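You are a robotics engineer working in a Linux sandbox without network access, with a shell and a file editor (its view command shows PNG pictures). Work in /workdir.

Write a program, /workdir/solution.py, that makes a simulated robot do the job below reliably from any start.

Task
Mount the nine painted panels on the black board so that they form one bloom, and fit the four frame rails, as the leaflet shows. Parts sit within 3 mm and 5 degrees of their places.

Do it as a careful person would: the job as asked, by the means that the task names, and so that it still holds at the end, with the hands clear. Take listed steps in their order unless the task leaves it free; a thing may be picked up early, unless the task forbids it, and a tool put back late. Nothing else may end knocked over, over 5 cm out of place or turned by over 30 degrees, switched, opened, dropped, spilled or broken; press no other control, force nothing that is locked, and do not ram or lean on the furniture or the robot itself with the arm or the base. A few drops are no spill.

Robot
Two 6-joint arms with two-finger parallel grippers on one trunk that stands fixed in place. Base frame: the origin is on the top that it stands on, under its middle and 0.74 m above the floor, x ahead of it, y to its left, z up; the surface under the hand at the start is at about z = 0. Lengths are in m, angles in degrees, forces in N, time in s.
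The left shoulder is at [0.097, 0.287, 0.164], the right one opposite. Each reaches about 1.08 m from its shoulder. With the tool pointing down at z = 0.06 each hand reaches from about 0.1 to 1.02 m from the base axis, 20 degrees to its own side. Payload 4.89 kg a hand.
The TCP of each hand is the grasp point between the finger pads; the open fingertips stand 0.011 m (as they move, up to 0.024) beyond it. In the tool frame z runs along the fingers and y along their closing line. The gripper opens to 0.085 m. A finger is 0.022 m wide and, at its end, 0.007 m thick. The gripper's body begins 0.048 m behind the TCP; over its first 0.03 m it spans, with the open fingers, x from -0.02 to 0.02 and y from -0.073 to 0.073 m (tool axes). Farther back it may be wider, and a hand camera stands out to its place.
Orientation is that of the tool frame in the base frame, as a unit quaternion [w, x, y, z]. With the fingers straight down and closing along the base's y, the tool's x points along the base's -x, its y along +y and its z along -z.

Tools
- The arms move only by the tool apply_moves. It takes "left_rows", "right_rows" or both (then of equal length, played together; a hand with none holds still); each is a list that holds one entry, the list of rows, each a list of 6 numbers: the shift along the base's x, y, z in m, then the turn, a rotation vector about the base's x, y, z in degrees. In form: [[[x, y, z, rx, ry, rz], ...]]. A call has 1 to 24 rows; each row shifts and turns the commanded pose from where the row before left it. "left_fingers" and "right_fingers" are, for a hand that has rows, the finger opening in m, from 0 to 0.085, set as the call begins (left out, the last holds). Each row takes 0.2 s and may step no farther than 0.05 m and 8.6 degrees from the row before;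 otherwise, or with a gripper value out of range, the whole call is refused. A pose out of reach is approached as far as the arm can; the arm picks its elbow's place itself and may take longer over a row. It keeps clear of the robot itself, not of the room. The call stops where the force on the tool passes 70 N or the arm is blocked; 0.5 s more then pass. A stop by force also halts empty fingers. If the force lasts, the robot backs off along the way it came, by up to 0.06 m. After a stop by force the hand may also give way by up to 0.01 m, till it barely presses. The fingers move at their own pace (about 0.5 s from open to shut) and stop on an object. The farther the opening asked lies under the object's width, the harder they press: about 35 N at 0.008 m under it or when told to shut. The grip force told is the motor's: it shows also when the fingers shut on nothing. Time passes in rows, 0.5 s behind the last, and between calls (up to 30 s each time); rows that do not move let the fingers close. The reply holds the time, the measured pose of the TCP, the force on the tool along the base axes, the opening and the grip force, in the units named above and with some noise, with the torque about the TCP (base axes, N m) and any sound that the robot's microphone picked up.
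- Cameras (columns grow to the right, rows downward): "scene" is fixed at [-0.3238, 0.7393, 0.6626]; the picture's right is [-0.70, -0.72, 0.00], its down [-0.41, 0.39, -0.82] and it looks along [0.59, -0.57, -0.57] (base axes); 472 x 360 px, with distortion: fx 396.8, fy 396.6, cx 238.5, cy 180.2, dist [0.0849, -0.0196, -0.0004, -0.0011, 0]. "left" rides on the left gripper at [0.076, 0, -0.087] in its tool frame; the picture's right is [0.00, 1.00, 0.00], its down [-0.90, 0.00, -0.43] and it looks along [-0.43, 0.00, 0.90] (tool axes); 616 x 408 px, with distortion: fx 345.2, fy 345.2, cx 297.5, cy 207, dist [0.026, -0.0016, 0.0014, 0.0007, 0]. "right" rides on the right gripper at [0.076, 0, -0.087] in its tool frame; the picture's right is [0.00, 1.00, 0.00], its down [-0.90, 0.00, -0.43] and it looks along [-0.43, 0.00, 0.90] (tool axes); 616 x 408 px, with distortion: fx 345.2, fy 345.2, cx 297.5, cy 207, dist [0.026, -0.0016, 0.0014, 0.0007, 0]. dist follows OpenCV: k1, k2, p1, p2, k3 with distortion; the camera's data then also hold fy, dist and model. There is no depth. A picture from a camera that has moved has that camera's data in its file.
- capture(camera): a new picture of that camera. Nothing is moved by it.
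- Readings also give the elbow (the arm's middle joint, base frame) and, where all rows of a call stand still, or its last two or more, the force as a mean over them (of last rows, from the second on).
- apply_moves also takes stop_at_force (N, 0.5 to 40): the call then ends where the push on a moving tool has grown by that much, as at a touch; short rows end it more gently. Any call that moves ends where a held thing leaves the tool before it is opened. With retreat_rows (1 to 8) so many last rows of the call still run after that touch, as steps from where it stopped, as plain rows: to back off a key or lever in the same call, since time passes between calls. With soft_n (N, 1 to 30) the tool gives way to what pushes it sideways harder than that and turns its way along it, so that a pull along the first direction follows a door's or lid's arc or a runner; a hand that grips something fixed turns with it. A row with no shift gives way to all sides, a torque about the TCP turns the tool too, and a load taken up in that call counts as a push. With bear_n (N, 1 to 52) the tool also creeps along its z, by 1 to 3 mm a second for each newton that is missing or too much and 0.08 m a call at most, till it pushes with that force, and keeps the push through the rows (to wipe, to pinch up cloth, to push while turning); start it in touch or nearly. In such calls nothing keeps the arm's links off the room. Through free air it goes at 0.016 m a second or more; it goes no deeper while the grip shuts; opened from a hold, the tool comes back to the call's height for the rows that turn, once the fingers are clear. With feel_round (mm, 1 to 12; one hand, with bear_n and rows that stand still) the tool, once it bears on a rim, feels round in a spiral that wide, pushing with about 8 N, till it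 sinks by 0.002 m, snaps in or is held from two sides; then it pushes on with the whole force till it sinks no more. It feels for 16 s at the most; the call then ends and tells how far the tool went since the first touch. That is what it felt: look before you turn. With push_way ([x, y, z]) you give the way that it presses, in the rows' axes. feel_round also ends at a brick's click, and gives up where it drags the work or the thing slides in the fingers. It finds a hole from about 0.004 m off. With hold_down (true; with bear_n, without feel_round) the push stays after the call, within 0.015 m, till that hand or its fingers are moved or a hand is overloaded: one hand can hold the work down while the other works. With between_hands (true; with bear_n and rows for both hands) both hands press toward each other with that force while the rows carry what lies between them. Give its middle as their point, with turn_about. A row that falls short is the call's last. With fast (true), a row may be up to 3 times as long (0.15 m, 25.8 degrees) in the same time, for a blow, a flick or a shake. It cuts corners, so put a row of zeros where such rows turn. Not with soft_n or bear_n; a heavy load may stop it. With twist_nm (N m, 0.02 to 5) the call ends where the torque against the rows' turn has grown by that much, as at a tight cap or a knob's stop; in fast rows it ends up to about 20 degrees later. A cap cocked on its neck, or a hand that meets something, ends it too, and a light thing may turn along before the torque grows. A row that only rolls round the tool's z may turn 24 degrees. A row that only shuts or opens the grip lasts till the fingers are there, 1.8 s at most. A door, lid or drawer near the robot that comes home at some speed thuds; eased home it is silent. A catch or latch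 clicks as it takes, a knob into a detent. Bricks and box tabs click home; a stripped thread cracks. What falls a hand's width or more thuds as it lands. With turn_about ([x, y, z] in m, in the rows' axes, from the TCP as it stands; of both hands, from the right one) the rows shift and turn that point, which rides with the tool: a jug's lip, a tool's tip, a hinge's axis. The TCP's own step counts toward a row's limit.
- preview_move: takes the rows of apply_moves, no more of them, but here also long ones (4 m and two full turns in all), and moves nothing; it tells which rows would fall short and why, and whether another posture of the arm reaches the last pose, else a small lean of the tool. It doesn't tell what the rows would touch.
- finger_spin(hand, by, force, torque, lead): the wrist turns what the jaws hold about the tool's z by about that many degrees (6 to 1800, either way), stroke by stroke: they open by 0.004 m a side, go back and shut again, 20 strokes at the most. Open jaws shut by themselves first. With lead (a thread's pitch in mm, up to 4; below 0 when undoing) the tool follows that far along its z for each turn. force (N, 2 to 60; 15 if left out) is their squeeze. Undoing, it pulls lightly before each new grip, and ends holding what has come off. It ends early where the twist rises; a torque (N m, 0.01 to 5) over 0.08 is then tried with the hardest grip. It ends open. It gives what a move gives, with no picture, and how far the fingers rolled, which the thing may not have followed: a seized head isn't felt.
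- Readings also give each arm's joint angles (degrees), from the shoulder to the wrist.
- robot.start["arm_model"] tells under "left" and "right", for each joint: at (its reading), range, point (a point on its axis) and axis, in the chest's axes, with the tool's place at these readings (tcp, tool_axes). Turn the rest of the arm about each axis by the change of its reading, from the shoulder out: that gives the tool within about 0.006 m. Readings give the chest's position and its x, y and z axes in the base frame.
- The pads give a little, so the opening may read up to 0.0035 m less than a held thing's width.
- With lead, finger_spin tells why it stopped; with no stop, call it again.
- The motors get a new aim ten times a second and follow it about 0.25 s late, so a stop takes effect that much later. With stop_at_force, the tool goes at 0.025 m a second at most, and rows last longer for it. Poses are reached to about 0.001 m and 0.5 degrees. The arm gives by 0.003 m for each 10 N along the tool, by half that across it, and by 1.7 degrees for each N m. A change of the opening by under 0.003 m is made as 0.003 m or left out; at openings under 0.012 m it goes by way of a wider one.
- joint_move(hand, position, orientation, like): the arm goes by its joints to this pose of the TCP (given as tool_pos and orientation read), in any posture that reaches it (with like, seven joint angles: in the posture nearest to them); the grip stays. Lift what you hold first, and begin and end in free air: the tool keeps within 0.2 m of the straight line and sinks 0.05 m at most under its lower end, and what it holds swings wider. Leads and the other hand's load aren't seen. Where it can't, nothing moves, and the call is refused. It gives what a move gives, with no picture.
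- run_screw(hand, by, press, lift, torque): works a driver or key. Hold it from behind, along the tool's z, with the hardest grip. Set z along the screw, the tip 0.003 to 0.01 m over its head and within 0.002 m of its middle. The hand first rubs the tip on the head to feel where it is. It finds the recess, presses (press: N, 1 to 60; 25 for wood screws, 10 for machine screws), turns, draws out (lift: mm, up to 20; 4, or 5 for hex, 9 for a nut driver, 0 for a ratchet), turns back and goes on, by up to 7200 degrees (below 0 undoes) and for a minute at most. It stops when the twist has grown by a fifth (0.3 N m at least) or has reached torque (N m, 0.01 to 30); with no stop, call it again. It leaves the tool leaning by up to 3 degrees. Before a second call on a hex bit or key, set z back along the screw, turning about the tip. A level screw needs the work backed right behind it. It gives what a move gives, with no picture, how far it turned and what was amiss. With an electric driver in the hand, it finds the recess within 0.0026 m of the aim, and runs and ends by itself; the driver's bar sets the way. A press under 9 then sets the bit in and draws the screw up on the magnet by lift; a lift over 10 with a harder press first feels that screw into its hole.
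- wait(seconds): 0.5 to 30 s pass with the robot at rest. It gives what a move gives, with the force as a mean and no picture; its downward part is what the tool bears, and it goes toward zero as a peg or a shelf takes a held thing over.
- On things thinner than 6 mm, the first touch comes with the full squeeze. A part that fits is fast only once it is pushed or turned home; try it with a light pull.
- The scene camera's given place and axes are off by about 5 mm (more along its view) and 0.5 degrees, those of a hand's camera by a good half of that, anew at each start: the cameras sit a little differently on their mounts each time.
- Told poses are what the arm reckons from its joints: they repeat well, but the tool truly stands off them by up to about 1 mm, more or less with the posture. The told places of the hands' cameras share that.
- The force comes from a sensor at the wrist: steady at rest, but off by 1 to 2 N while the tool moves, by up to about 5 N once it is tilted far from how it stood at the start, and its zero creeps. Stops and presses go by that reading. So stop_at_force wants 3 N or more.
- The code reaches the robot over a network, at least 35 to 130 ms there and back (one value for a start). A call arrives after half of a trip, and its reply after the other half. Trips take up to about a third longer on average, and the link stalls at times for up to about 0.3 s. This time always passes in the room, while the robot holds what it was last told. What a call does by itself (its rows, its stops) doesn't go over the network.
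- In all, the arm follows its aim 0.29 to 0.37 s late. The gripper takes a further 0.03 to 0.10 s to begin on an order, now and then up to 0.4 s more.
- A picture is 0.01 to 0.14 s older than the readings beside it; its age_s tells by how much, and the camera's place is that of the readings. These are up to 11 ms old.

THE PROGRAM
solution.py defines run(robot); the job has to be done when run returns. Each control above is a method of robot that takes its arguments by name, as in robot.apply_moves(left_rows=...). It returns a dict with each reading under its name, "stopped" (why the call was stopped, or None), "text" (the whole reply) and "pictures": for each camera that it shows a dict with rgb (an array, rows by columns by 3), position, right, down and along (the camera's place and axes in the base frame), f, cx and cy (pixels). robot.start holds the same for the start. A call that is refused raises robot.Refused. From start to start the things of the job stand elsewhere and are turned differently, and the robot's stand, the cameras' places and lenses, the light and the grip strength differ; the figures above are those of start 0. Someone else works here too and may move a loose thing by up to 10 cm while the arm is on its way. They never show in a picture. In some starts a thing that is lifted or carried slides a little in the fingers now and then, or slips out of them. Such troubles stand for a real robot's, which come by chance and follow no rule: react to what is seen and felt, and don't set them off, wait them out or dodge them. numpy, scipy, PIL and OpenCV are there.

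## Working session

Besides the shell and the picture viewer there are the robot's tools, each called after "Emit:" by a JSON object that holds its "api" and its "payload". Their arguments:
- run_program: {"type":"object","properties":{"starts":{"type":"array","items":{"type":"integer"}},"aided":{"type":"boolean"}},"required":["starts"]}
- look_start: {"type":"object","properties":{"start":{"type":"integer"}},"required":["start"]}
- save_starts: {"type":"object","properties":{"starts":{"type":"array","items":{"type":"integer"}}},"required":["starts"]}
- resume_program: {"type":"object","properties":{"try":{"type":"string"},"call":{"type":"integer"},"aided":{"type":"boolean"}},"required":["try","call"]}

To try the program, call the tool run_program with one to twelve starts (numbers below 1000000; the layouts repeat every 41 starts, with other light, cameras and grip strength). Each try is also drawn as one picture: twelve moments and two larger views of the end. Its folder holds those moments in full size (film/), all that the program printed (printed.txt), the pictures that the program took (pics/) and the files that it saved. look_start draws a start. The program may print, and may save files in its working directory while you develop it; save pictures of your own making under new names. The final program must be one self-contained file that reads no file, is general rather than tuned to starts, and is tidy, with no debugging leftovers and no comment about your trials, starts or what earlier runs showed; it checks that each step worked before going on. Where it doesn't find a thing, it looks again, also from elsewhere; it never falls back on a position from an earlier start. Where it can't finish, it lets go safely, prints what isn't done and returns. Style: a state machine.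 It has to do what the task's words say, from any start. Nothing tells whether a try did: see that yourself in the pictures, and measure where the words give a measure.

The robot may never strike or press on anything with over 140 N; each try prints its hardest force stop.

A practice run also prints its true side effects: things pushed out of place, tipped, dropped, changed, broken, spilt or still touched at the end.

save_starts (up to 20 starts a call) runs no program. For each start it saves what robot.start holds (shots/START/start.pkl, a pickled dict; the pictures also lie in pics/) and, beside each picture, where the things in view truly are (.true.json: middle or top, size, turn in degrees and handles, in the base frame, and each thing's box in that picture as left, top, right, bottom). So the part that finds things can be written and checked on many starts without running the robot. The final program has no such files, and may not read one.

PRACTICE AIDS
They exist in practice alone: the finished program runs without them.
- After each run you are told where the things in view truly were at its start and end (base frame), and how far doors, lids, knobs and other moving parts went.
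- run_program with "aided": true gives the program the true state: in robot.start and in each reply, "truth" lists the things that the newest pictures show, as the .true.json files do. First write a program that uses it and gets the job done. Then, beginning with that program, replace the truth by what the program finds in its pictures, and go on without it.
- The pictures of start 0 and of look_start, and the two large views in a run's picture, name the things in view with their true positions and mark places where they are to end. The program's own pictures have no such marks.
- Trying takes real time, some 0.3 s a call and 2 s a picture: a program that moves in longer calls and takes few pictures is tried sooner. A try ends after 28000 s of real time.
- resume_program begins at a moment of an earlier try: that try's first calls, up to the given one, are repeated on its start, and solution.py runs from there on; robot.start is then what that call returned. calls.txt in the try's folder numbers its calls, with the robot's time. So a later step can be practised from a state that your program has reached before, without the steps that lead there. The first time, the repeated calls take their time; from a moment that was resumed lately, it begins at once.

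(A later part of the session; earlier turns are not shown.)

```bash
cd /workdir && cat src/c_vision.py
```

```text
# ---------------------------------------------------------------- vision

def sample(image, pixels):
    """Image values at pixel positions of any shape; zero outside."""
    flat = np.asarray(pixels, np.float32).reshape(-1, 2)
    padded = np.pad(flat, ((0, -len(flat) % 1024 if len(flat) else 1024), (0, 0))).reshape(-1, 1024, 2)
    values = cv2.remap(image, padded, None, cv2.INTER_LINEAR)
    return values.reshape((-1,) + image.shape[2:])[:len(flat)].reshape(pixels.shape[:-1] + image.shape[2:])


def colour_features(rgb):
    """Log brightness and two axes of chromaticity, scaled so that one is a clear difference."""
    rgb = np.asarray(rgb, np.float32)
    red, green, blue = np.moveaxis(rgb, -1, 0)
    total = red + green + blue + 45
    return np.stack([np.log(total) / 0.3, (red - green) / total / 0.07,
                     (red + green - 2 * blue) / total / 0.13], -1).astype(np.float32)


def finger_solids(opening):
    """Pads and links of the fingers in the tool frame, as the hand camera sees them."""
    tip, inner = tip_reach(opening), opening / 2
    solids = []
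    for side in (-1, 1):
        slab = lambda x, ys, z: grid((-x, x), side * np.array(ys), (z,))
        solids += [Solid.around(np.vstack([slab(0.011, (inner, inner + 0.007), z) for z in (tip, tip - 0.0375)])),
                   Solid.around(np.vstack([slab(0.008, (inner + 0.007, inner + 0.0135), tip - 0.006),
                                           slab(0.008, (inner, inner + 0.016), tip - 0.04)])),
                   Solid.around(np.vstack([slab(0.015, (inner, inner + 0.014), tip - 0.037),
                                           slab(0.015, (inner + 0.02, inner + 0.034), tip - 0.044),
                                           slab(0.02, (0.008 + inner / 4, 0.07), -0.055)]))]
    return solids


class View:
    """One picture of a hand camera, undistorted, with the layers that the fitting reads."""

    def __init__(self, picture, arm, links=np.zeros((0, 2, 3)), link_radii=np.zeros(0)):
        self.arm = arm
        self.links, self.link_radii = links, link_radii
        self.tool, self.opening = arm.pose, arm.opening
        self.lens = np.array([[picture["f"], 0, picture["cx"]], [0, picture["fy"], picture["cy"]], [0, 0, 1]])
        raw = np.asarray(picture["rgb"], np.float32)
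        maps = cv2.initUndistortRectifyMap(self.lens, np.array(picture["dist"], float), None, self.lens,
                                           raw.shape[1::-1], cv2.CV_32FC1)
        self.rgb = cv2.remap(raw, *maps, cv2.INTER_CUBIC, borderMode=cv2.BORDER_REPLICATE).clip(0, 255)
        self.balance = np.ones(3, np.float32)
        self.clear = self.finger_mask()
        self.layers = {}

    @property
    def frame(self):
        return self.tool @ self.arm.mount

    def project(self, points, frames=np.eye(4)):
        """Pixels of points that are given in one frame, or in each of a stack of frames."""
        matrices = (self.lens @ (inverse(self.frame) @ frames)[..., :3, :]).astype(np.float32)
        rays = np.float32(points) @ np.swapaxes(matrices[..., :3], -1, -2) + matrices[..., None, :, 3]
        return rays[..., :2] / np.maximum(rays[..., 2:], 1e-3)

    def finger_mask(self):
        """One where the picture shows the scene, zero on the fingers and the border."""
        mask = np.zeros(self.rgb.shape[:2], np.float32)
        mask[3:-3, 3:-3] = 1
        for solid in finger_solids(self.opening):
            outline = cv2.convexHull(self.project(solid.corners, self.tool)).round().astype(np.int32)
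            cv2.fillConvexPoly(mask, outline, 0)
            cv2.polylines(mask, [outline], True, 0, 7 if self.arm.board is not None else 25)
        return mask

    def table_colour(self):
        """Median colour of the bare table, or None where too little of it shows."""
        pixels = cv2.blur(self.rgb, (5, 5))[self.clear > 0][::7]
        features, table = colour_features(pixels), colour_features(TABLE_RGB)
        chosen = (norm(features[:, 1:] - table[1:]) < 1.0) & (np.abs(features[:, 0] - table[0]) < 2.0)
        if chosen.mean() < 0.15:
            return None
        middle = np.median(features[chosen], 0)
        return np.median(pixels[chosen & (norm((features - middle) * [0.5, 2, 2]) < 1)], 0)

    def layer(self, kind, blur):
        """Colour features, or strength and doubled direction of edges, blurred by about so many pixels."""
        level = int(np.clip(round(2 * np.log2(max(blur, 0.1))), -1, 8))
        if (kind, level) not in self.layers:
            sigma = 2 ** (level / 2)
            rgb = self.rgb * self.balance
            if kind == "colour":
                result = colour_features(cv2.GaussianBlur(rgb, (0, 0), sigma))
            else:
                soft = np.sqrt(cv2.GaussianBlur(rgb, (0, 0), 0.8) + 10)
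                dx, dy = (cv2.Sobel(soft, cv2.CV_32F, *order) / 8 for order in ((1, 0), (0, 1)))
                xx, yy, xy = dot(dx, dx), dot(dy, dy), dot(dx, dy)
                result = np.dstack([xx - yy, 2 * xy]) / (xx + yy + 0.25 ** 2)[..., None]
                result = cv2.GaussianBlur(result, (0, 0), sigma) * np.float32(np.hypot(1, sigma / 1.3))
            self.layers[kind, level] = result
        return self.layers[kind, level]

    def pixels_per_metre(self, point):
        return self.lens[0, 0] / norm(point - self.frame[:3, 3])

    def sees(self, points, solids=()):
        """Which points, given in the base frame, lie in the picture and are not hidden."""
        eye = self.frame[:3, 3]
        seen = sample(self.clear, self.project(points)) > 0.99
        seen[seen] = in_sight(np.broadcast_to(eye, points[seen].shape), points[seen], self.links, self.link_radii)
        for solid in solids:
            seen[seen] = ~solid.hides(points[seen], eye)
        return seen


def in_sight(eyes, points, links, radii):
    """Which lines of sight pass all the robot's links."""
    return (segment_distances(np.stack([eyes, points], 1), links) > radii).all(1)


def eyes_in(view, frames):
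    """The camera's place in each of a stack of frames."""
    return np.einsum("nji,nj->ni", frames[:, :3, :3], view.frame[:3, 3] - frames[:, :3, 3])


def facing(eyes, points, normals):
    return eyes @ normals.T > dot(points, normals)


def edge_weights(model, eyes):
    first, second = (facing(eyes, model.edge_points, model.edge_normals[:, i]) for i in (0, 1))
    return (first ^ second) + model.crease_weight * (first & second)


def unhidden(view, model, frame, others):
    """Which skin points and edge points no solid hides, be it the model's own or another."""
    solids = [solid.at(frame) for solid in model.solids] + list(others)
    eye = view.frame[:3, 3]
    result = []
    for points in (apply(frame, model.skin_points), apply(frame, model.edge_points)):
        hidden = [solid.hides(points, eye) for solid in solids]
        result.append(np.flatnonzero(~np.any(hidden, 0)))
    return result


def colour_match(view, model, frames, blur, chosen):
    """For each pose: likeness of the colours, correlation of the pattern, and the share in view."""
    points = model.skin_points[chosen]
    pixels = view.project(points, frames)
    weights = sample(view.clear, pixels) * facing(eyes_in(view, frames), points, model.skin_normals[chosen])
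    shown = weights.sum(1) / len(points)
    weights = (weights / (weights.sum(1, keepdims=True) + 1e-6))[..., None].astype(np.float32)
    scale = view.pixels_per_metre(frames[:, :3, 3].mean(0))
    seen = sample(view.layer("colour", blur * scale), pixels)
    wanted = model.skin_colours[np.abs(PAINT_BLURS - np.hypot(blur, 1 / scale)).argmin(), chosen]
    misfit = seen - wanted
    mean = lambda shares, values: (np.swapaxes(shares, 1, 2) @ values) / (shares.sum(1, keepdims=True) + 1e-6)
    allowed = np.float32([2.0, 0.3, 0.3]) + np.float32([0, 0.12, 0.12]) * np.abs(wanted.mean(0))
    misfit -= np.clip(mean(weights / (1 + np.maximum(misfit[..., :1], 0) ** 2), misfit), -allowed, allowed)
    glint = np.clip(misfit[..., :1] - 0.5, 0, 1) * (dot(misfit[..., 1:], wanted[:, 1:]) < 0)[..., None]
    closeness = 1 / (1 + dot(misfit, misfit) / model.mottle ** 2)[..., None]
    likeness = mean(weights * (1 - 0.7 * glint), closeness)[:, 0, 0]
    if not model.patterned:
        return likeness, likeness, shown
    trust = weights * np.sqrt(closeness) * (1 - 0.95 * glint)
    seen, wanted = seen - mean(trust, seen), wanted - mean(trust, wanted)
    products = [dot(trust[..., 0], dot(a, b)) for a, b in ((seen, wanted), (seen, seen), (wanted, wanted))]
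    return likeness, products[0] / np.sqrt((products[1] + 0.01) * (products[2] + 0.01)), shown


def edge_match(view, model, frames, blur, chosen):
    """For each pose: how well edges in the picture run along the model's, from -1 to about 1."""
    points = model.edge_points[chosen]
    pixels = view.project(points, frames)
    ways = unit(view.project(points + 0.002 * model.edge_ways[chosen], frames) - pixels)
    weights = sample(view.clear, pixels) * edge_weights(model, eyes_in(view, frames))[:, chosen]
    seen = sample(view.layer("edge", blur * view.pixels_per_metre(frames[:, :3, 3].mean(0))), pixels)
    agreement = seen[..., 0] * (ways[..., 1] ** 2 - ways[..., 0] ** 2) - seen[..., 1] * 2 * ways[..., 0] * ways[..., 1]
    return dot(weights, np.minimum(agreement, 1)) / (weights.sum(1) + 2)


def match(view, model, frames, blur, chosen, least_shown=0.6):
    """Score, up to about one, of each pose of the model in the picture."""
    likeness, pattern, shown = colour_match(view, model, frames, blur, chosen[0])
    edges = edge_match(view, model, frames, blur, chosen[1])
    return (0.35 * likeness + 0.3 * pattern + 0.35 * edges) * np.minimum(1, shown / least_shown)


def thinned(indices, count):
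    return np.random.default_rng(0).permutation(indices)[:count]


def nudged(frame, steps):
    """The pose moved by steps of (shift, turn), in its own axes."""
    return frame @ pose(steps[..., :3], steps[..., 3:])


def refine(view, model, frame, leeway, others=(), least_shown=0.6, blurs=(0.003, 0.0016, 0.0008), tries=100):
    """Best pose near a guess, by sampling ever closer round it; leeway is per axis of the model."""
    random = np.random.default_rng(0)
    leeway = np.array(leeway, float)
    middle, scatter = np.zeros(6), np.diag(leeway ** 2)
    for blur in blurs:
        chosen = [thinned(indices, 140) for indices in unhidden(view, model, nudged(frame, middle), others)]
        if min(map(len, chosen)) < 8:
            return frame, 0.0
        scatter += np.diag(np.minimum(leeway, blur * np.r_[1, 1, 1, np.full(3, 50 / norm(model.half))]) ** 2) / 4
        for _ in range(4):
            steps = random.multivariate_normal(middle, scatter, tries, method="eigh")
            steps[0] = middle
            scores = match(view, model, nudged(frame, steps), blur, chosen, least_shown)
            order = np.argsort(0.004 * dot(steps, steps / (leeway ** 2 + 1e-12)) - scores)[:tries // 6]
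            offsets = steps[order] - middle
            scatter = 0.25 * scatter + 0.75 * offsets.T @ offsets / len(order)
            middle = steps[order[:tries // 10]].mean(0)
    frame = nudged(frame, middle)
    return frame, float(match(view, model, frame[None], blurs[-1], chosen, least_shown)[0])


def measure_edges(view, model, frame, reach, others=()):
    """Edges in the picture within reach (pixels) of the model's: model points, pixels, normals, weights."""
    chosen = unhidden(view, model, frame, others)[1]
    weights = edge_weights(model, eyes_in(view, frame[None]))[0, chosen]
    points = model.edge_points[chosen]
    pixels = view.project(points, frame)
    ways = unit(view.project(points + 0.002 * model.edge_ways[chosen], frame) - pixels)
    normals = ways[:, ::-1] * [1, -1]
    offsets = np.arange(-reach - 1, reach + 1.01, 0.25)
    spots = (pixels[:, None, None] + offsets[:, None, None] * normals[:, None, None]
             + np.arange(-2, 3)[:, None] * ways[:, None, None])
    profiles = sample(view.rgb, spots).mean(2)
    slopes = norm(profiles[:, 6:] - profiles[:, :-6])
    offsets = offsets[3:-3]
    best = (slopes * np.exp(-0.5 * (offsets / reach) ** 2))[:, 1:-1].argmax(1) + 1
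    near = np.abs(np.arange(len(offsets)) - best[:, None]) <= 5
    strength = (slopes * near).max(1)
    peak = np.maximum(slopes - 0.6 * strength[:, None], 0) * near + 1e-9
    found = peak @ offsets / peak.sum(1)
    good = (weights > 0) & (strength > 7) & (np.abs(found) < reach - 0.4)
    good &= sample(view.clear, spots[:, ::4, 2]).min(1) > 0.99
    weights = weights * np.minimum(1, strength / 30)
    return points[good], (pixels + found[:, None] * normals)[good], normals[good], weights[good]


def edge_misfit(view, camera, frame, edges):
    """Weighted distances, in pixels, from the model's edges to the measured ones."""
    points, pixels, normals, weights = edges
    rays = apply(inverse(camera) @ frame, points) @ view.lens.T
    return weights * dot(rays[:, :2] / rays[:, 2:] - pixels, normals)


def solve_robustly(misfit, leeway):
    """Parameters that minimise a misfit in pixels with outliers, each held loosely to zero."""
    def terms(values):
        errors = misfit(values * leeway)
        return np.r_[np.sign(errors) * np.sqrt(np.log1p((errors / 0.5) ** 2)), values]
    return least_squares(terms, np.zeros(len(leeway)), method="lm", max_nfev=25 * len(leeway)).x * leeway


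def polish(view, model, frame, leeway, others=()):
    """The pose made exact on the edges of the picture."""
    steps = np.zeros(6)
    for reach in (3.0, 2.0):
        edges = measure_edges(view, model, nudged(frame, steps), reach, others)
        steps = solve_robustly(lambda s: edge_misfit(view, view.frame, nudged(frame, s), edges), np.array(leeway))
    return nudged(frame, steps)


def search(view, model, places, turns=None, keep=3, least_shown=0.6):
    """Likely upright poses of the model, best first, with its origin at any of the places."""
    if turns is None:
        turns = np.arange(0, model.turn_range, model.turn_step)
    everything = np.arange(len(model.skin_points)), np.arange(len(model.edge_points))
    turned = pose(turn=turns[:, None] * UP)
    frames = np.tile(turned, (len(places), 1, 1))
    frames[:, :3, 3] = np.repeat(places, len(turns), 0)
    if not len(frames):
        return []
    likeness, _, shown = colour_match(view, model, frames, 0.003, thinned(everything[0], 14))
    frames = frames[np.argsort(-likeness * np.minimum(1, shown / least_shown))[:2500]]
    scores = match(view, model, frames, 0.003, [thinned(indices, 70) for indices in everything], least_shown)
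    return best_apart(model, frames, scores, keep, 0.6 * model.half[:2].min() + 0.008)


def best_apart(model, frames, scores, keep, apart):
    """So many of the best poses, no two of them alike."""
    corners, found = np.diag(model.half * [1, 1, 0]), []
    while len(found) < keep and scores.max() > 0.3:
        found.append(frames[scores.argmax()])
        scores = np.where(norm(apply(frames, corners) - apply(found[-1], corners)).max(1) < apart, 0, scores)
    return found


def slide_along(view, model, frame, others, least_shown):
    """The pose of a long thing, shifted along its length to where its ends fit best."""
    steps = np.outer(np.arange(-0.06, 0.06, 0.0015), np.eye(6)[0])
    chosen = unhidden(view, model, frame, others)
    if min(map(len, chosen)) < 8:
        return frame
    return nudged(frame, steps[match(view, model, nudged(frame, steps), 0.0012, chosen, least_shown).argmax()])


def with_ends(view, model, frame, score, others, telling=min):
    """The score of a long thing's fit, as far as its ends bear it out; an end that is hidden doesn't count."""
    chosen, axis = unhidden(view, model, frame, others)[1], model.half[:2].argmax()
    scores = []
    for side in (-1, 1):
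        at_end = side * model.edge_points[:, axis] > model.half[axis] - 1.3 * RAIL_LAP
        end = chosen[at_end[chosen]]
        if len(end) > at_end.sum() / 4:
            in_picture = view.sees(apply(frame, model.edge_points[end])).mean() > 0.9
            scores.append(in_picture * edge_match(view, model, frame[None], 0.0008, end)[0])
    return min(score, (score + telling(scores, default=0.0) + 0.1) / 2)


def laid_flat(view, model, frame):
    """The pose flat on the table that looks most like this one in the picture."""
    eye, top = view.frame[:3, 3], apply(frame, model.half * UP)[0]
    x, y, _ = eye + (top - eye) * (eye[2] - 2 * model.half[2]) / (eye[2] - top[2])
    return flat_pose(x, y, model.half[2], yaw_of(frame))


def edge_evidence(view, model, frame):
    """Length, in pixels, of the model's edges that the picture bears out, less a share of those it doesn't."""
    shown = unhidden(view, model, frame, ())[1]
    shown = shown[sample(view.clear, view.project(model.edge_points[shown], frame)) > 0.99]
    spans = lambda points: edge_spans(view, model, frame, points)
    points, pixels, _, weights = measure_edges(view, model, frame, 2.5)
    hits = np.minimum(1, 2 * weights) * np.exp(-(norm(pixels - view.project(points, frame)) / 1.2) ** 2)
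    expected = edge_weights(model, eyes_in(view, frame[None]))[0, shown] ** 2
    return hits @ spans(points) - 0.35 * expected @ spans(model.edge_points[shown])


def edge_spans(view, model, frame, points):
    """The length in the picture for which each of these edge points stands."""
    distances = norm(points[:, None] - model.edge_points)
    ways = model.edge_ways[distances.argmin(1)]
    steps = np.where((distances > 1e-6) & (np.abs(ways @ model.edge_ways.T) > 0.8), distances, 1).min(1)
    return norm(view.project(points + np.minimum(steps, 0.006)[:, None] * ways, frame) - view.project(points, frame))


def find_in_hand(view, model, first, last):
    """A held part's pose in the tool frame, and its score. It may have slid and swung between the pads."""
    view.clear[3:-3, 3:-3] = 1          # the fingers hide nothing of what lies between them
    closing = np.abs(first[1, :3]).round()
    leeway = lambda slide, swing: np.r_[np.where(closing, 0.001, slide), np.where(closing, swing, 0.5)]
    ahead, down, swing = grid(np.arange(-0.024, 0.025, 0.003), np.arange(-0.003, 0.013, 0.003), range(-36, 37, 4)).T
    pads = np.array([0, 0, tip_reach(view.opening) - 0.008])
    frames = view.tool @ pose(np.c_[ahead, 0 * ahead, down] + pads, np.outer(swing, (0, 1, 0))) @ pose(-pads) @ first
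    ends = grid((-model.half[0], model.half[0]), (0,), model.half[2:])
    frames = frames[sample(view.clear, view.project(ends, frames)).max(1) > 0]
    chosen = [thinned(np.arange(len(points)), 140) for points in (model.skin_points, model.edge_points)]
    guesses = []
    if len(frames):
        guesses += best_apart(model, frames, match(view, model, frames, 0.0016, chosen, 0.35), 3, 0.008)
        guesses += best_apart(model, frames, edge_match(view, model, frames, 0.0012, chosen[1]), 4, 0.006)

    def fit(guess, room, bonus):
        frame, score = refine(view, model, guess, room, least_shown=0.35, blurs=(0.0012, 0.0006))
        frame = polish(view, model, frame, room / 2)
        return edge_evidence(view, model, frame) + 300 * score + bonus, frame, score

    fits = [fit(view.tool @ last, leeway(0.0012, 1.5), 60), fit(view.tool @ last, leeway(0.004, 4), 30)]
    fits += [fit(guess, leeway(0.002, 3), 0) for guess in guesses]
    _, frame, score = max(fits, key=lambda each: each[0])
    return inverse(view.tool) @ frame, score
```

```bash
cd /workdir && cat src/d_arm.py src/e_scene.py
```

```text
# ---------------------------------------------------------------- the arms

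POINTING_DOWN = pose(turn=(0, 180, 0))
CAMERA_MOUNT = pose((0.076, 0, -0.087)) @ pose(turn=(0, -25.5, 0)) @ pose(turn=(0, 0, 90))
MAX_OPENING = 0.085
UPPER_ARM, FOREARM, WRIST_LINK, TOOL_LENGTH, SIDE_OFFSET = 0.425, 0.392, 0.1, 0.242, 0.134
JOINT_LOW = np.array([-165, -90, 12, -60, 15, -170])
JOINT_HIGH = np.array([165, 107, 161, 265, 165, 170])
# Capsules: base, shoulder, upper arm, elbow, forearm, two wrist links, gripper, knuckles, camera, fingers.
LINK_RADII = np.array([0.095, 0.09, 0.047, 0.064, 0.052, 0.044, 0.07, 0.044, 0.022, 0.016, 0.014])
FIRST_HAND_LINK = 5
PATH_STEP, PATH_TURN = 0.01, 1.85   # between the poses of a planned path; a row covers up to four
POST = np.array([[[0, 0, 0], [0, 0, 0.07]], [[-0.07, 0, 0.09], [0.04, 0, 0.09]], [[0, 0, 0.1], [-0.19, 0, 0.7]]])
POST_RADII = np.array([0.045, 0.02, 0.03])
POST_SOLID = Solid.around(np.vstack([circle(0.057, z, 16) for z in (0, 0.11)]))
BASE_SOLID = Solid.around(np.vstack([circle(0.109, z, 16) for z in (0.03, 0.2)]))       # what the first joint sweeps


def tip_reach(opening):
    """How far the fingertips stand beyond the TCP; they swing out as they close."""
    return np.sqrt(0.05715 ** 2 - (opening / 2 - 0.0052) ** 2) - 0.0325


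def hand_balls(opening):
    """The fingers, knuckles, body and camera as balls in the tool frame: middles and radii."""
    tip, inner = tip_reach(opening), opening / 2
    groups = [(grid((-0.0075, 0, 0.0075), (-inner - 0.0035, inner + 0.0035), (tip - 0.0035, tip - 0.011)), 0.0036),
              (grid((-0.004, 0.004), (-inner - 0.0097, inner + 0.0097), (tip - 0.0098, tip - 0.016)), 0.0038),
              (grid((-0.005, 0.005), (-inner - 0.0075, inner + 0.0075), (tip - 0.022, tip - 0.032)), 0.007),
              (grid((0,), (-inner - 0.012, inner + 0.012), (tip - 0.046,)), 0.014),
              (grid((0,), (-0.035 - inner * 0.45, 0, 0.035 + inner * 0.45), (-0.05, -0.075)), 0.021),
              (grid((0,), (0,), (-0.1, -0.14, -0.18)), 0.045),
              (grid((-0.05,), (0,), (-0.11,)), 0.025),
              (grid((0.08,), (0,), (-0.095,)), 0.024)]
    return np.vstack([g for g, _ in groups]), np.concatenate([np.full(len(g), r) for g, r in groups])


class Arm:
    """One arm: its kinematics, its state as last read, and what the calibration found."""

    def __init__(self, name, start):
        self.name = name
        self.side = 1 if name == "left" else -1
        self.shoulder = np.array(start["arm_model"][name]["point"][0]) + start["chest position"]
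        self.base = BASE_SOLID.at(pose(self.shoulder * [1, 1, 0]))
        self.read(start)
        self.mount = inverse(self.pose) @ camera_pose(start["pictures"][name])      # refined by calibration
        self.board = None               # the board's pose as this arm measures it
        self.balance = np.ones(3)       # the camera's white balance

    def read(self, reply):
        self.pose = pose(reply[self.name + "_tool_pos"])
        self.pose[:3, :3] = Rotation.from_quat(np.roll(reply[self.name + "_orientation"], -1)).as_matrix()
        self.opening = reply[self.name + "_width"]
        self.force = np.array(reply[self.name + "_contact_force"])
        self.torque = np.array(reply[self.name + "_ft_torque"])

    def wrist_frame(self, places, fingers):
        """Heading of the arm's plane, its two level axes, and the direction of the wrist link."""
        reach = places - TOOL_LENGTH * fingers - self.shoulder
        radius = np.maximum(norm(reach[:, :2]), SIDE_OFFSET + 1e-6)
        heading = np.arctan2(reach[:, 1], reach[:, 0]) + self.side * np.arcsin(SIDE_OFFSET / radius)
        outward = np.c_[np.cos(heading), np.sin(heading), np.zeros(len(heading))]
        across = np.cross(UP, outward)
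        return heading, outward, across, unit(np.cross(fingers, across))

    def solve(self, tools, opening=MAX_OPENING):
        """Joint angles and link capsules for a stack of tool poses."""
        places, closing, fingers = tools[:, :3, 3], tools[:, :3, 1], tools[:, :3, 2]
        heading, outward, across, link = self.wrist_frame(places, fingers)
        wrist = places - TOOL_LENGTH * fingers
        hinge = wrist - WRIST_LINK * link
        out, up = dot(hinge - self.shoulder, outward), hinge[:, 2] - self.shoulder[2]
        bend = np.arccos(np.clip((out ** 2 + up ** 2 - UPPER_ARM ** 2 - FOREARM ** 2)
                                 / (2 * UPPER_ARM * FOREARM), -1, 1))
        lift = np.arctan2(out, up) - np.arctan2(FOREARM * np.sin(bend), UPPER_ARM + FOREARM * np.cos(bend))
        ahead = -tools[:, :3, 0]
        joints = np.degrees(np.c_[-self.side * heading, lift, bend,
                                  lift + bend + np.arctan2(link[:, 2], dot(link, outward)),
                                  np.arccos(np.clip(-self.side * dot(fingers, across), -1, 1)),
                                  self.side * np.arctan2(dot(ahead, np.cross(link, fingers)), dot(ahead, link))])
        shoulder = np.broadcast_to(self.shoulder, places.shape)
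        elbow = shoulder + UPPER_ARM * (np.sin(lift)[:, None] * outward + np.cos(lift)[:, None] * UP)
        inward = -self.side * across
        knuckles, camera = places - 0.06 * fingers, (tools @ CAMERA_MOUNT)[:, :3, 3]
        ends = [(shoulder * [1, 1, 0], shoulder), (shoulder, shoulder + 0.142 * inward),
                (shoulder + 0.138 * inward, elbow + 0.138 * inward), (elbow, elbow + 0.138 * inward),
                (elbow, hinge - SIDE_OFFSET * inward), (hinge - SIDE_OFFSET * inward, hinge),
                (hinge + 0.008 * link, wrist), (wrist - 0.024 * fingers, places - 0.08 * fingers),
                (knuckles - 0.05 * closing, knuckles + 0.05 * closing), (camera, camera),
                (places - opening / 2 * closing, places + opening / 2 * closing)]
        return joints, np.array(ends).transpose(2, 0, 1, 3)

    def links(self, tool=None):
        return self.solve((self.pose if tool is None else tool)[None])[1][0]

    def room(self, tools, other_links=None, opening=MAX_OPENING):
        """For each tool pose, the gap to the robot itself; -1 where a joint is out of range."""
        joints, links = self.solve(tools, opening)
        hand = slice(FIRST_HAND_LINK, None)
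        pairs = [(hand, links[:, :3], LINK_RADII[:3]), (slice(1, None), POST, POST_RADII)]
        if other_links is not None:
            pairs.append((slice(1, None), other_links, LINK_RADII))
        gaps = [(segment_distances(links[:, mine], theirs) - LINK_RADII[mine, None] - radii).min((1, 2))
                for mine, theirs, radii in pairs]
        in_range = ((joints > JOINT_LOW) & (joints < JOINT_HIGH)).all(1)
        return np.where(in_range, np.min(gaps, 0), -1.0)

    def gap_to(self, tools, other_links):
        """For each tool pose, the gap to the other arm."""
        gaps = segment_distances(self.solve(tools)[1], other_links) - LINK_RADII[:, None] - LINK_RADII
        return gaps.min((1, 2))

    def clearance(self, tools, solids, opening, load=None):
        """For each tool pose, the gap from the hand, wrist and load (points in the tool frame) to the solids."""
        middles, radii = hand_balls(opening)
        if load is not None:
            middles, radii = np.vstack([middles, load]), np.r_[radii, np.zeros(len(load))]
        wrist = self.solve(tools)[1][:, 4:8].reshape(len(tools), -1, 3)
        points = np.concatenate([apply(tools, middles), wrist], 1)
        radii = np.r_[radii, np.full(wrist.shape[1], 0.058)]
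        gaps = np.full(len(tools), 1.0)
        low, high = points.min((0, 1)) - 0.1, points.max((0, 1)) + 0.1
        for solid in solids:
            if (solid.corners.max(0) > low).all() and (solid.corners.min(0) < high).all():
                gaps = np.minimum(gaps, (solid.distance(points) - radii).min(1))
        return gaps

    def leg(self, start, end, curved=False):
        """Tool poses along a line, or an arc round the base; the wrist rolls within its range."""
        rolls = self.solve(np.array([start, end]))[0][:, 5]
        offsets = np.array([start[:3, 3], end[:3, 3]]) - self.shoulder
        radii, bearings = norm(offsets[:, :2]), np.arctan2(offsets[:, 1], offsets[:, 0])

        def along(count):
            share = np.linspace(0, 1, count + 1)[:, None]
            blend = lambda a, b: a + share * (b - a)
            places = blend(*offsets)
            if curved:
                places[:, :2] = blend(*radii) * np.c_[np.cos(blend(*bearings)), np.sin(blend(*bearings))]
            places += self.shoulder
            fingers = unit(blend(start[:3, 2], end[:3, 2]))
            link = self.wrist_frame(places, fingers)[3]
            roll = np.radians(self.side * blend(*rolls))
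            back = -(np.cos(roll) * link + np.sin(roll) * np.cross(link, fingers))
            tools = pose(places)
            tools[:, :3, :3] = np.stack([back, np.cross(fingers, back), fingers], -1)
            return tools

        rough = along(12)
        shifts, turns = gap_between(rough[:-1], rough[1:])
        return along(max(1, int(np.ceil(12 * max(shifts.max() / PATH_STEP, turns.max() / PATH_TURN)))))[1:]

    def station(self, bearing, radius, height, roll=0.0):
        """Tool pose that points down at a place given round the arm's base; bearings count outward."""
        bearing = np.radians(self.side * bearing)
        place = self.shoulder * [1, 1, 0] + [radius * np.cos(bearing), radius * np.sin(bearing), height]
        heading = np.degrees(self.wrist_frame(place[None], -UP[None])[0][0])
        return flat_pose(*place, heading + roll) @ POINTING_DOWN


def line(start, end, step=PATH_STEP):
    """Tool poses along a straight line with the shortest turn."""
    shift, turn = end[:3, 3] - start[:3, 3], turn_between(start, end)
    count = max(1, int(np.ceil(max(norm(shift) / step, norm(turn) / (PATH_TURN + 0.2)))))
    share = np.arange(1, count + 1)[:, None] / count
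    tools = pose(turn=share * turn) @ start
    tools[:, :3, 3] = start[:3, 3] + share * shift
    return tools


def rows_along(start, tools):
    before = np.concatenate([start[None], tools[:-1]])
    return np.c_[tools[:, :3, 3] - before[:, :3, 3], turn_between(before, tools)].tolist()


def camera_pose(picture):
    frame = pose(picture["position"])
    frame[:3, :3] = Rotation.from_matrix(np.c_[picture["right"], picture["down"], picture["along"]]).as_matrix()
    return frame


# ---------------------------------------------------------------- what lies where

TABLE = Solid.box((-1, 2), (-2, 2), (-0.1, 0))
TALLEST = LEAFLET_HEIGHT + 0.01
TABLE_PLACES = grid(spread(-0.06, 0.8, 0.006), spread(-0.7, 1.15, 0.006), (0,))
LAST_STEP = 3                           # the leaflet has panels, then short rails, then long rails
FOUND, STILL_THERE = 0.68, 0.58         # scores of a match


@dataclass(eq=False)
class Seat:
    """A part's place, in the board frame."""
    name: str
    model: Model
    places: list            # more than one where the part fits either way round
    entry: float            # how far above its seat the part meets its block or pins
    step: int               # of the leaflet
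    rank: int = 0           # within a step, seats of a lower rank are best filled first
    outward: np.ndarray = None      # for a rail: the side on which it leaves the other rails most room
    part: "Thing" = None
    tries: int = 0


@dataclass(eq=False)
class Thing:
    model: Model
    frame: np.ndarray = None            # where it was last seen
    missing: bool = True
    detail: float = 0.0                 # pixels a metre in the picture that placed it
    tumbled: bool = False               # it may lie at any height and tilt

    def solids(self):
        return [] if self.frame is None else [solid.at(self.frame) for solid in self.model.solids]

    def points(self, frame=None):
        return apply(self.frame if frame is None else frame, self.model.edge_points)

    def note(self, frame, view):
        self.frame, self.missing, self.detail = frame, False, view.pixels_per_metre(frame[:3, 3])


def kit_seats():
    """The seats in the leaflet's order. Corners go first and the middle last, to leave room for the fingers."""
    panels, short_rail, long_rail = kit_models()
    seats = []
    for (row, column), model in panels.items():
        place = pose((ROWS[row][0], COLUMNS[column][0], BOARD_TOP + PANEL_HEIGHT / 2))
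        seats.append(Seat(model.name, model, [place], BLOCK_TOP - BOARD_TOP, 1, (row == 1) + (column == 1)))
    height = BOARD_TOP + RAIL_HEIGHT / 2
    for name, side in (("left", 1), ("right", -1)):
        places = [flat_pose(0, side * PINS[1], height, yaw) for yaw in (0, 180)]
        seats.append(Seat(name + " short rail", short_rail, places, PIN_TOP - BOARD_TOP, 2, outward=side * Y_AXIS))
    for name, side in (("far", 1), ("near", -1)):
        places = [flat_pose(side * PINS[0], 0, height, yaw) for yaw in (90, -90)]
        seats.append(Seat(name + " long rail", long_rail, places, RAIL_HEIGHT / 2, LAST_STEP, outward=side * X_AXIS))
    return seats


def leeway_for(model, shift, lift=0.0):
    """Leeway that lets the ends of a model move about as far as its middle."""
    swing = np.degrees(np.array([lift, lift, 0.8 * shift]) / np.r_[model.half[1::-1], norm(model.half[:2])])
    return np.r_[shift, shift, lift, np.minimum(swing, 12)]


def is_raised(model, frame):
    return frame[2, 3] > model.half[2] + 0.001 or tilt_of(frame) > 0.5


class Scene:
    """The board, the parts and the things in the way, as the pictures have shown them."""

    def __init__(self, arms):
        self.bases = [arm.base for arm in arms] + [POST_SOLID]
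        self.seats = kit_seats()
        self.parts = [Thing(seat.model) for seat in self.seats]
        self.board, self.leaflet, self.clock = Thing(board_model()), Thing(leaflet_model()), Thing(clock_model())
        self.rail_models = list(dict.fromkeys(seat.model for seat in self.seats if not seat.model.patterned))
        self.held = None

    def loose(self):
        mounted = [seat.part for seat in self.seats]
        return [part for part in self.parts if part not in mounted and part is not self.held]

    def solids(self, *left_out):
        things = [self.board, self.leaflet, self.clock] + self.parts
        return [solid for thing in things if thing not in left_out for solid in thing.solids()]

    def obstacles(self, *left_out):
        """The solids, the table, the robot's bases, and the space over ground that has not been looked at."""
        if self.leaflet.missing:
            unknown = Solid.box((-1, 2), (-2, 2), (0, TALLEST))
        else:
            unknown = Solid.box((0.2, 1), (-2, -0.46), (0, TALLEST)).at(self.board.frame)
        return self.solids(self.held, *left_out) + self.bases + [TABLE, unknown]

    def set_board(self, frame):
        self.board.frame = frame
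        for seat in self.seats:
            if seat.part is not None:
                seat.part.frame = frame @ seat.places[0]

    def observe(self, view):
        """Brings the scene up to date with a picture."""
        if self.board.missing:
            self.find_fixture(view, self.board, self.likely_places(view, self.board.model, 0.004, 150))
        if self.board.missing:
            return
        ahead, aside, _ = (TABLE_PLACES - self.board.frame[:3, 3]).T
        if self.leaflet.missing:
            behind = TABLE_PLACES[(ahead > 0.2) & (np.abs(aside) < 0.3)]
            self.find_fixture(view, self.leaflet, behind[::2], np.arange(-30.0, 31, 3))
        if self.clock.missing:
            beside = TABLE_PLACES[np.abs(aside) > 0.2]
            in_picture = np.abs(view.project(beside) - view.lens[:2, 2]) < view.lens[:2, 2]
            self.find_fixture(view, self.clock, beside[in_picture.all(1)])
        for part in self.loose():
            if not part.missing:
                self.follow(view, part)
        wanted = [part for part in self.loose() if part.missing]
        self.find_parts(view, wanted)
        rails = [part for part in wanted if not part.model.patterned]
        if not all(rail.missing for rail in rails):
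            self.find_parts(view, [rail for rail in rails if rail.missing])

    def likely_places(self, view, model, blur, count, floor=0.0, explained=()):
        """Places for the origin of a model where the picture has the colour of its middle."""
        middle = norm(model.skin_points[:, :2]) < 0.014
        height = model.skin_points[middle, 2].mean()
        rest = 0 if model is self.board.model else model.half[2]
        tops, eye = TABLE_PLACES + (floor + rest + height) * UP, view.frame[:3, 3]
        if floor > 0:
            tops = tops[(np.abs(tops - self.board.frame[:3, 3])[:, :2] < BOARD_HALF + 0.02).all(1)]
        tops = tops[(norm(tops - eye) < 0.65) & view.sees(tops, self.leaflet.solids())]
        for solid in explained:
            tops = tops[~solid.hides(eye + (tops - eye) * eye[2] / (eye[2] - tops[:, 2:]), eye, 0.001)]
        if not len(tops):
            return tops
        seen = sample(view.layer("colour", blur * view.pixels_per_metre(tops.mean(0))), view.project(tops))
        difference = norm((seen - model.skin_colours[-1, middle].mean(0)) * [0.4, 1, 1])
        return tops[np.argsort(difference)[:count]] - height * UP

    def find_fixture(self, view, thing, places, turns=None):
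        """Notes the best fit, if it is good. The leaflet's front edge only places it if a corner shows too."""
        model, others = thing.model, self.solids(thing)
        fits = [refine(view, model, frame, leeway_for(model, 0.005), others)
                for frame in search(view, model, places, turns)]
        frame, score = max(fits, key=lambda fit: fit[1], default=(None, 0))
        if score > FOUND and thing is self.leaflet:
            front = apply(frame, model.edge_points[model.edge_points[:, 2] < 0.001])
            shown = view.sees(front).mean()
            score = score if shown == 1 else with_ends(view, model, frame, score, others, max) * (shown > 0.75)
        if score > FOUND:
            thing.note(frame, view)

    def shown(self, view, part):
        """The share of a part's top that the picture must show."""
        return view.sees(apply(part.frame, part.model.skin_points), self.solids(part)).mean()

    def follow(self, view, part):
        """Checks that a part is still where it was, and places it better if this picture is closer."""
        detail = view.pixels_per_metre(part.frame[:3, 3])
        if detail < 600 or self.shown(view, part) < 0.65:
            return
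        leeway = leeway_for(part.model, 0.003, 0.004 * is_raised(part.model, part.frame))
        frame, score = refine(view, part.model, part.frame, leeway, self.solids(part))
        if score < STILL_THERE:
            part.missing = detail > 0.6 * part.detail
        elif detail > 0.8 * part.detail:
            part.note(frame, view)

    def find_parts(self, view, wanted):
        """Searches the picture for missing parts; the best fit takes a place."""
        others = self.solids(*wanted)
        models = list(dict.fromkeys(part.model for part in wanted))
        if not all(model.patterned for model in models):
            models = [model for model in models if model.patterned] + self.rail_models
        known = [part for part in self.parts if not part.missing and part is not self.held]
        rails = [solid for part in known if not part.model.patterned for solid in part.solids()]
        fits = []
        for model in models:
            tumbled = any(part.tumbled for part in wanted if part.model is model)
            guesses = [part.frame for part in wanted if part.model is model and part.frame is not None
                       and self.shown(view, part) > 0.65]
            for floor in (0, BLOCK_TOP, PIN_TOP)[:3 if tumbled else 1]:
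                if model.patterned:
                    guesses += search(view, model, self.likely_places(view, model, 0.008, 600, floor), None, 3, 0.85)
                else:
                    places = self.likely_places(view, model, 0.003, 600, floor, rails if floor == 0 else ())
                    guesses += search(view, model, places, None, 8, 0.85)
            fits += [(*self.fit(view, model, frame, others, tumbled), model) for frame in guesses]
        taken = [part.frame for part in known]
        for frame, score, model in sorted(fits, key=lambda fit: -fit[1]):
            if score > FOUND and self.is_vacant(model, frame, taken):
                taken.append(frame)
                kin = [part for part in wanted if part.model is model and part.missing]
                shift = lambda part: 9 if part.frame is None else norm(part.frame[:3, 3] - frame[:3, 3])
                if kin:
                    min(kin, key=shift).note(frame, view)

    def fit(self, view, model, frame, others, tumbled=False):
        """The best pose near a guess, and its score. A tumbled part is taken to lie flat if it can."""
        leeway = leeway_for(model, 0.004, 0.005 * tumbled)
        if model.patterned:
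            frame, score = refine(view, model, frame, leeway, others, least_shown=0.85, tries=100 + 100 * tumbled)
        else:
            frame, _ = refine(view, model, frame, leeway, others, blurs=(0.003, 0.0016))
            frame, score = refine(view, model, slide_along(view, model, frame, others, 0.85), leeway / 2, others, 0.85)
            score = with_ends(view, model, frame, score, others)
        if tumbled and score > 0.45:
            flat = laid_flat(view, model, frame)
            if all(solid.distance(apply(flat, model.edge_points)).min() > -0.002 for solid in others):
                flat, flat_score = self.fit(view, model, flat, others)
                if flat_score > score - 0.04:
                    return flat, flat_score
        return frame, score

    def fit_in_seat(self, view, part, seat_frame):
        """The pose and score of a part that ought to be in its seat; another pose has to fit clearly better."""
        model, others = part.model, self.solids(part)
        frame, score = refine(view, model, seat_frame, leeway_for(model, 0.001, 0.0004), others)
        if not model.patterned:
            score = with_ends(view, model, frame, score, others)
        loose, loose_score = self.fit(view, model, seat_frame, others, tumbled=True)
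        if loose_score > score + 0.03:
            return polish(view, model, loose, leeway_for(model, 0.002, 0.002), others), loose_score
        return polish(view, model, frame, leeway_for(model, 0.001, 0.0005), others), score

    def is_vacant(self, model, frame, taken):
        """Whether a part could lie there: not where another one does, nor inside the board or the leaflet."""
        inner = apply(frame, model.skin_points * [0.8, 0.6, 0])
        if any(solid.distance(inner).min() < 0 for solid in self.board.solids()[:1] + self.leaflet.solids()):
            return False
        return all((np.abs(apply(inverse(frame), other[:3, 3])) > model.half * [1, 1, 1.3]).any() for other in taken)

    def confirm(self, view, part):
        """Places a part exactly, and checks that it is not turned otherwise or, a rail, of the other kind."""
        others = self.solids(part)
        guesses = [(model, part.frame) for model in self.rail_models]
        if part.model.patterned:
            guesses = [(part.model, part.frame @ pose(turn=turn * UP)) for turn in (0, 90, 180, 270)]
        fits = [(*self.fit(view, model, frame, others, part.tumbled), model) for model, frame in guesses]
        frame, score, model = max(fits, key=lambda fit: fit[1])
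        if score > FOUND and model is not part.model:
            for rail in self.loose():
                rail.missing = rail.missing or rail is part or rail.model is model
            return
        frame = frame if score > FOUND else part.frame
        leeway = leeway_for(part.model, 0.002, 0.003 * is_raised(part.model, frame)) + [0, 0, 0.0002, 0, 0, 0]
        part.frame = polish(view, part.model, frame, leeway, others)
```

```bash
cd /workdir && cat src/f_motion.py
```

```text
# ---------------------------------------------------------------- moving and looking

PARK_BEARINGS = (5, 40, 75, 110)
ROOM, CLEARANCE = 0.004, 0.004          # to the robot itself, and to things, on the way


class Setback(Exception):
    """A step did not go as planned."""


def at_height(frame, height):
    return shifted(frame, (height - frame[2, 3]) * UP)


def viewpoints(target, distances, slants, yaws):
    """Tool poses from which the hand camera looks at the target, at a slant from straight down."""
    distance, slant, yaw = grid(distances, slants, yaws).T
    tools = pose(turn=yaw[:, None] * UP) @ pose(turn=np.outer(25.5 - slant, (0, 1, 0))) @ POINTING_DOWN
    cameras = tools @ CAMERA_MOUNT
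    return shifted(tools, target - distance[:, None] * cameras[:, :3, 2] - cameras[:, :3, 3]), slant


class Hands:
    """Moves the arms clear of each other and of the scene, and takes their pictures."""

    def __init__(self, robot, arms, scene):
        self.robot, self.arms, self.scene = robot, arms, scene
        self.viewed = []                # the tool poses of the pictures since a part was last taken

    def other(self, arm):
        return self.arms[arm is self.arms[0]]

    def parks(self, arm):
        return [arm.station(bearing, 0.29, 0.38) for bearing in PARK_BEARINGS]

    def read(self, reply):
        for arm in self.arms:
            arm.read(reply)

    def play(self, arm, rows, opening=None, **options):
        """Plays rows; tells why they were stopped, if they were."""
        if opening is not None:
            options[arm.name + "_fingers"] = float(np.clip(opening, 0, MAX_OPENING))
        for first in range(0, len(rows), 24):
            reply = self.robot.apply_moves(**{arm.name + "_rows": [rows[first:first + 24]]}, **options)
            self.read(reply)
            if reply["stopped"]:
                return reply["stopped"]
        return None

    def set_fingers(self, arm, opening):
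        self.play(arm, [[0.0] * 6] * 4, opening)

    def rows_for(self, arm, legs, pace):
        """Rows along the legs of a path, with a pause at each corner and a rest at the end."""
        rows, start = [], arm.pose
        for leg in legs:
            leg = np.concatenate([line(a, b, PATH_STEP * 1.1) for a, b in zip([start, *leg], leg)])
            rows += rows_along(start, leg[::-pace][::-1]) + [[0.0] * 6]
            start = leg[-1]
        return rows + [[0.0] * 6]

    def follow(self, arm, legs, opening=None, pace=4):
        """Goes along the legs. An arm that has been leaning on something ends a little off, and goes on."""
        stopped = self.play(arm, self.rows_for(arm, legs, pace), opening)
        shift, turn = gap_between(arm.pose, legs[-1][-1])
        if not stopped and (shift > 0.0015 or turn > 1) and shift < 0.02 and turn < 6:
            stopped = self.play(arm, self.rows_for(arm, [legs[-1][-1:]], pace))
            shift, turn = gap_between(arm.pose, legs[-1][-1])
        if stopped or shift > 0.004 or turn > 2:
            raise Setback(f"the {arm.name} arm did not get through: {stopped or 'out of reach'}")

    def move_straight(self, arm, target, opening=None):
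        self.follow(arm, [line(arm.pose, target)], opening, 3)

    def feel_towards(self, arm, target, force, step=0.004):
        """Goes slowly in a line; tells whether something was met on the way."""
        return self.play(arm, rows_along(arm.pose, line(arm.pose, target, step)), stop_at_force=force) is not None

    def feel_round(self, arm):
        """Leans lightly on a part and feels round till it sinks into its seat."""
        self.play(arm, [[0.0] * 6] * 3, bear_n=8, push_way=[0, 0, -1], feel_round=3)

    def in_reach(self, arm, legs):
        """The robot's own word on whether it can go along these legs."""
        share = 24 // len(legs)
        tools = np.concatenate([leg[::-int(np.ceil(len(leg) / share))][::-1] for leg in legs])
        reply = self.robot.preview_move(**{arm.name + "_rows": [rows_along(arm.pose, tools)]})
        return "every row is in reach" in reply["text"]

    def routes(self, arm, start, end):
        """Ways of going up or down, across, and up or down again, each as a list of legs."""
        low, high = sorted((start[2, 3], end[2, 3]))
        levels = np.array([0.09, 0.16, 0.24, 0.33, 0.42])
        between, above = levels[(levels > low + 0.02) & (levels < high - 0.02)], levels[levels > high + 0.01]
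        bearing = np.mean([np.degrees(np.arctan2(*(tool[:2, 3] - arm.shoulder[:2])[::-1])) for tool in (start, end)])
        roll = arm.solve(np.array([start, end]))[0][:, 5].mean()
        for detour, height in itertools.product((False, True), [high, *between[::-1], *[low][:int(high > low + 0.02)], *above]):
            first, last = at_height(start, height), at_height(end, height)
            stops = [first, *[arm.station(arm.side * bearing, 0.42, height, arm.side * roll)][:detour], last]
            for curved in (False, True):
                across = [arm.leg(a, b, curved) for a, b in zip(stops, stops[1:])]
                yield ([line(start, first)] * int(abs(height - start[2, 3]) > 0.001) + across
                       + [line(last, end)] * int(abs(height - end[2, 3]) > 0.001))

    def route(self, arm, start, end, other_tool, opening, load=None):
        """The first way that is clear, or no tighter than its own ends are."""
        links, obstacles = self.other(arm).links(other_tool), self.scene.obstacles()
        ends = np.array([start, end])
        least_room = np.clip(arm.room(ends, links, opening).min() - 0.002, -0.015, ROOM)
        least_clearance = min(CLEARANCE, arm.clearance(ends, obstacles, opening, load).min() - 0.001)
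        for legs in self.routes(arm, start, end):
            tools = np.concatenate(legs)
            if (arm.room(tools[::-2], links, opening).min() > least_room
                    and arm.clearance(tools, obstacles, opening, load).min() > least_clearance):
                return legs
        return None

    def way_for(self, arm, tools, opening):
        """The legs, maybe none, that park the other arm so that this one can go through the poses; else None."""
        other = self.other(arm)
        stops = [arm.pose, *tools]
        parks = [other.pose] + self.parks(other)
        gaps = np.array([arm.gap_to(np.array(tools), other.links(park)).min() for park in parks])
        for park in (parks[index] for index in np.argsort(-np.minimum(gaps, 0.035).round(2), kind="stable")):
            if all(self.route(arm, a, b, park, opening) for a, b in zip(stops, stops[1:])):
                legs = [] if park is other.pose else self.route(other, other.pose, park, arm.pose, other.opening)
                if legs is not None:
                    return legs
        return None

    def make_way(self, arm, tools, opening):
        legs = self.way_for(arm, tools, opening)
        if legs:
            self.follow(self.other(arm), legs)
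        return legs is not None

    def travel(self, arm, target, opening=None, load=None):
        span = max(arm.opening, opening or 0)
        legs = self.route(arm, arm.pose, target, self.other(arm).pose, span, load)
        if not legs and self.make_way(arm, [target], span):
            legs = self.route(arm, arm.pose, target, self.other(arm).pose, span, load)
        if not legs:
            raise Setback(f"no clear way for the {arm.name} arm")
        self.follow(arm, legs, opening, 4 if load is None else 3)

    def park(self, arm):
        self.travel(arm, self.parks(arm)[0], MAX_OPENING)

    def look(self, arm):
        self.read(self.robot.wait(seconds=0.5))
        links = np.concatenate([arm.links()[:4], self.other(arm).links(), POST])
        radii = 0.8 * np.r_[LINK_RADII[:4], LINK_RADII, POST_RADII]
        view = View(self.robot.capture(camera=arm.name)["pictures"][arm.name], arm, links, radii)
        self.viewed.append(arm.pose)
        table = view.table_colour()
        if table is not None:
            arm.balance = TABLE_RGB / table
        view.balance = np.float32(arm.balance)
        return view

    def free_viewpoints(self, arm, target, distances, slants):
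        """Reachable tool poses with a clear sight of the target, and their slants."""
        tools, slants = viewpoints(target, distances, slants, np.arange(-180.0, 180, 30))
        eyes = (tools @ CAMERA_MOUNT)[:, :3, 3]
        sights = np.stack([eyes, np.broadcast_to(target, eyes.shape)], 1)[:, None]
        free = (segment_distances(sights, arm.solve(tools)[1][:, :4])[:, 0] > LINK_RADII[:4]).all(1)
        free &= (arm.room(tools) > 0.015) & (arm.clearance(tools, self.scene.obstacles(), MAX_OPENING) > 0.02)
        free &= np.max([arm.gap_to(tools, self.other(arm).links(park)) for park in self.parks(self.other(arm))], 0) > 0.03
        for solid in self.scene.leaflet.solids():
            free &= ~solid.hides(eyes, target)
        return tools[free], slants[free]

    def go_and_look(self, options):
        """The picture from the first of the (arm, tool pose) options that can be reached."""
        for arm, tool in options[:8]:
            if self.make_way(arm, [tool], MAX_OPENING):
                legs = self.route(arm, arm.pose, tool, self.other(arm).pose, MAX_OPENING)
                if legs and self.in_reach(arm, legs):
                    self.follow(arm, legs, MAX_OPENING)
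                    return self.look(arm)
        return None

    def look_at(self, target, distance):
        """A picture of a place on the table, if possible from elsewhere than the last ones."""
        options, earlier = [], np.array(self.viewed[-40:]).reshape(-1, 4, 4)
        for arm in self.arms:
            tools, slants = self.free_viewpoints(arm, target, distance * np.array([1, 1.2]), (0.0, 12.0, 25.5))
            for tool, slant in zip(tools, slants):
                shift, turn = gap_between(arm.pose, tool)
                cost = slant / 25 + shift / 0.5 + turn / 200 + 4 * norm(tool[:3, 3] - target) / distance
                if len(earlier):
                    shifts, turns = gap_between(earlier, tool)
                    cost += 3 * np.exp(-shifts / 0.08 - turns / 90).sum()
                options.append((cost, arm, tool))
        return self.go_and_look([option[1:] for option in sorted(options, key=lambda option: option[0])])

    def calibrate(self, arm):
        """Finds how the hand camera truly sits, and where the board is for this arm, from views of the board."""
        board = self.scene.board
        spots = apply(board.frame, grid((-0.04, 0.04), (-0.05, 0.05), (BOARD_TOP,)))
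        found = [self.free_viewpoints(arm, spot, (0.2, 0.27), (10.0, 25.5, 38.0)) for spot in spots]
        tools, slants = (np.concatenate(column) for column in zip(*found))
        measured = []
        for tool in in_touring_order(arm, varied(tools, np.abs(slants - 25.5) / 40, 6)):
            view = self.go_and_look([(arm, tool)])
            if view is not None:
                others = self.scene.solids(board)
                frame, score = refine(view, board.model, board.frame, leeway_for(board.model, 0.004, 0.001), others)
                if score > STILL_THERE:
                    frame = polish(view, board.model, frame, leeway_for(board.model, 0.002, 0.002), others)
                    measured.append((view, measure_edges(view, board.model, frame, 2.0, others)))
        if len(measured) < 3:
            return []
        misfit = lambda s: np.concatenate([edge_misfit(view, nudged(view.frame, s[:6]), nudged(board.frame, s[6:]), edges)
                                           for view, edges in measured])
        steps = solve_robustly(misfit, np.array([0.003] * 3 + [0.35] * 3 + [0.005, 0.005, 0, 0, 0, 1]))
        arm.mount, arm.board = nudged(arm.mount, steps[:6]), nudged(board.frame, steps[6:])
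        self.scene.set_board(arm.board)
        return [view for view, _ in measured]


def varied(tools, costs, count):
    """So many of the poses, cheap and unlike one another in place and turn."""
    traits = np.c_[tools[:, :3, 3] / 0.08, tools[:, :3, 0]]
    chosen, novelty = [], np.full(len(tools), 9.0)
    for _ in range(min(count, len(tools))):
        chosen.append((novelty - costs).argmax())
        novelty = np.minimum(novelty, norm(traits - traits[chosen[-1]]))
    return tools[chosen]


def in_touring_order(arm, tools):
    return tools[np.argsort(arm.solve(tools)[0][:, 5])] if len(tools) else tools
```

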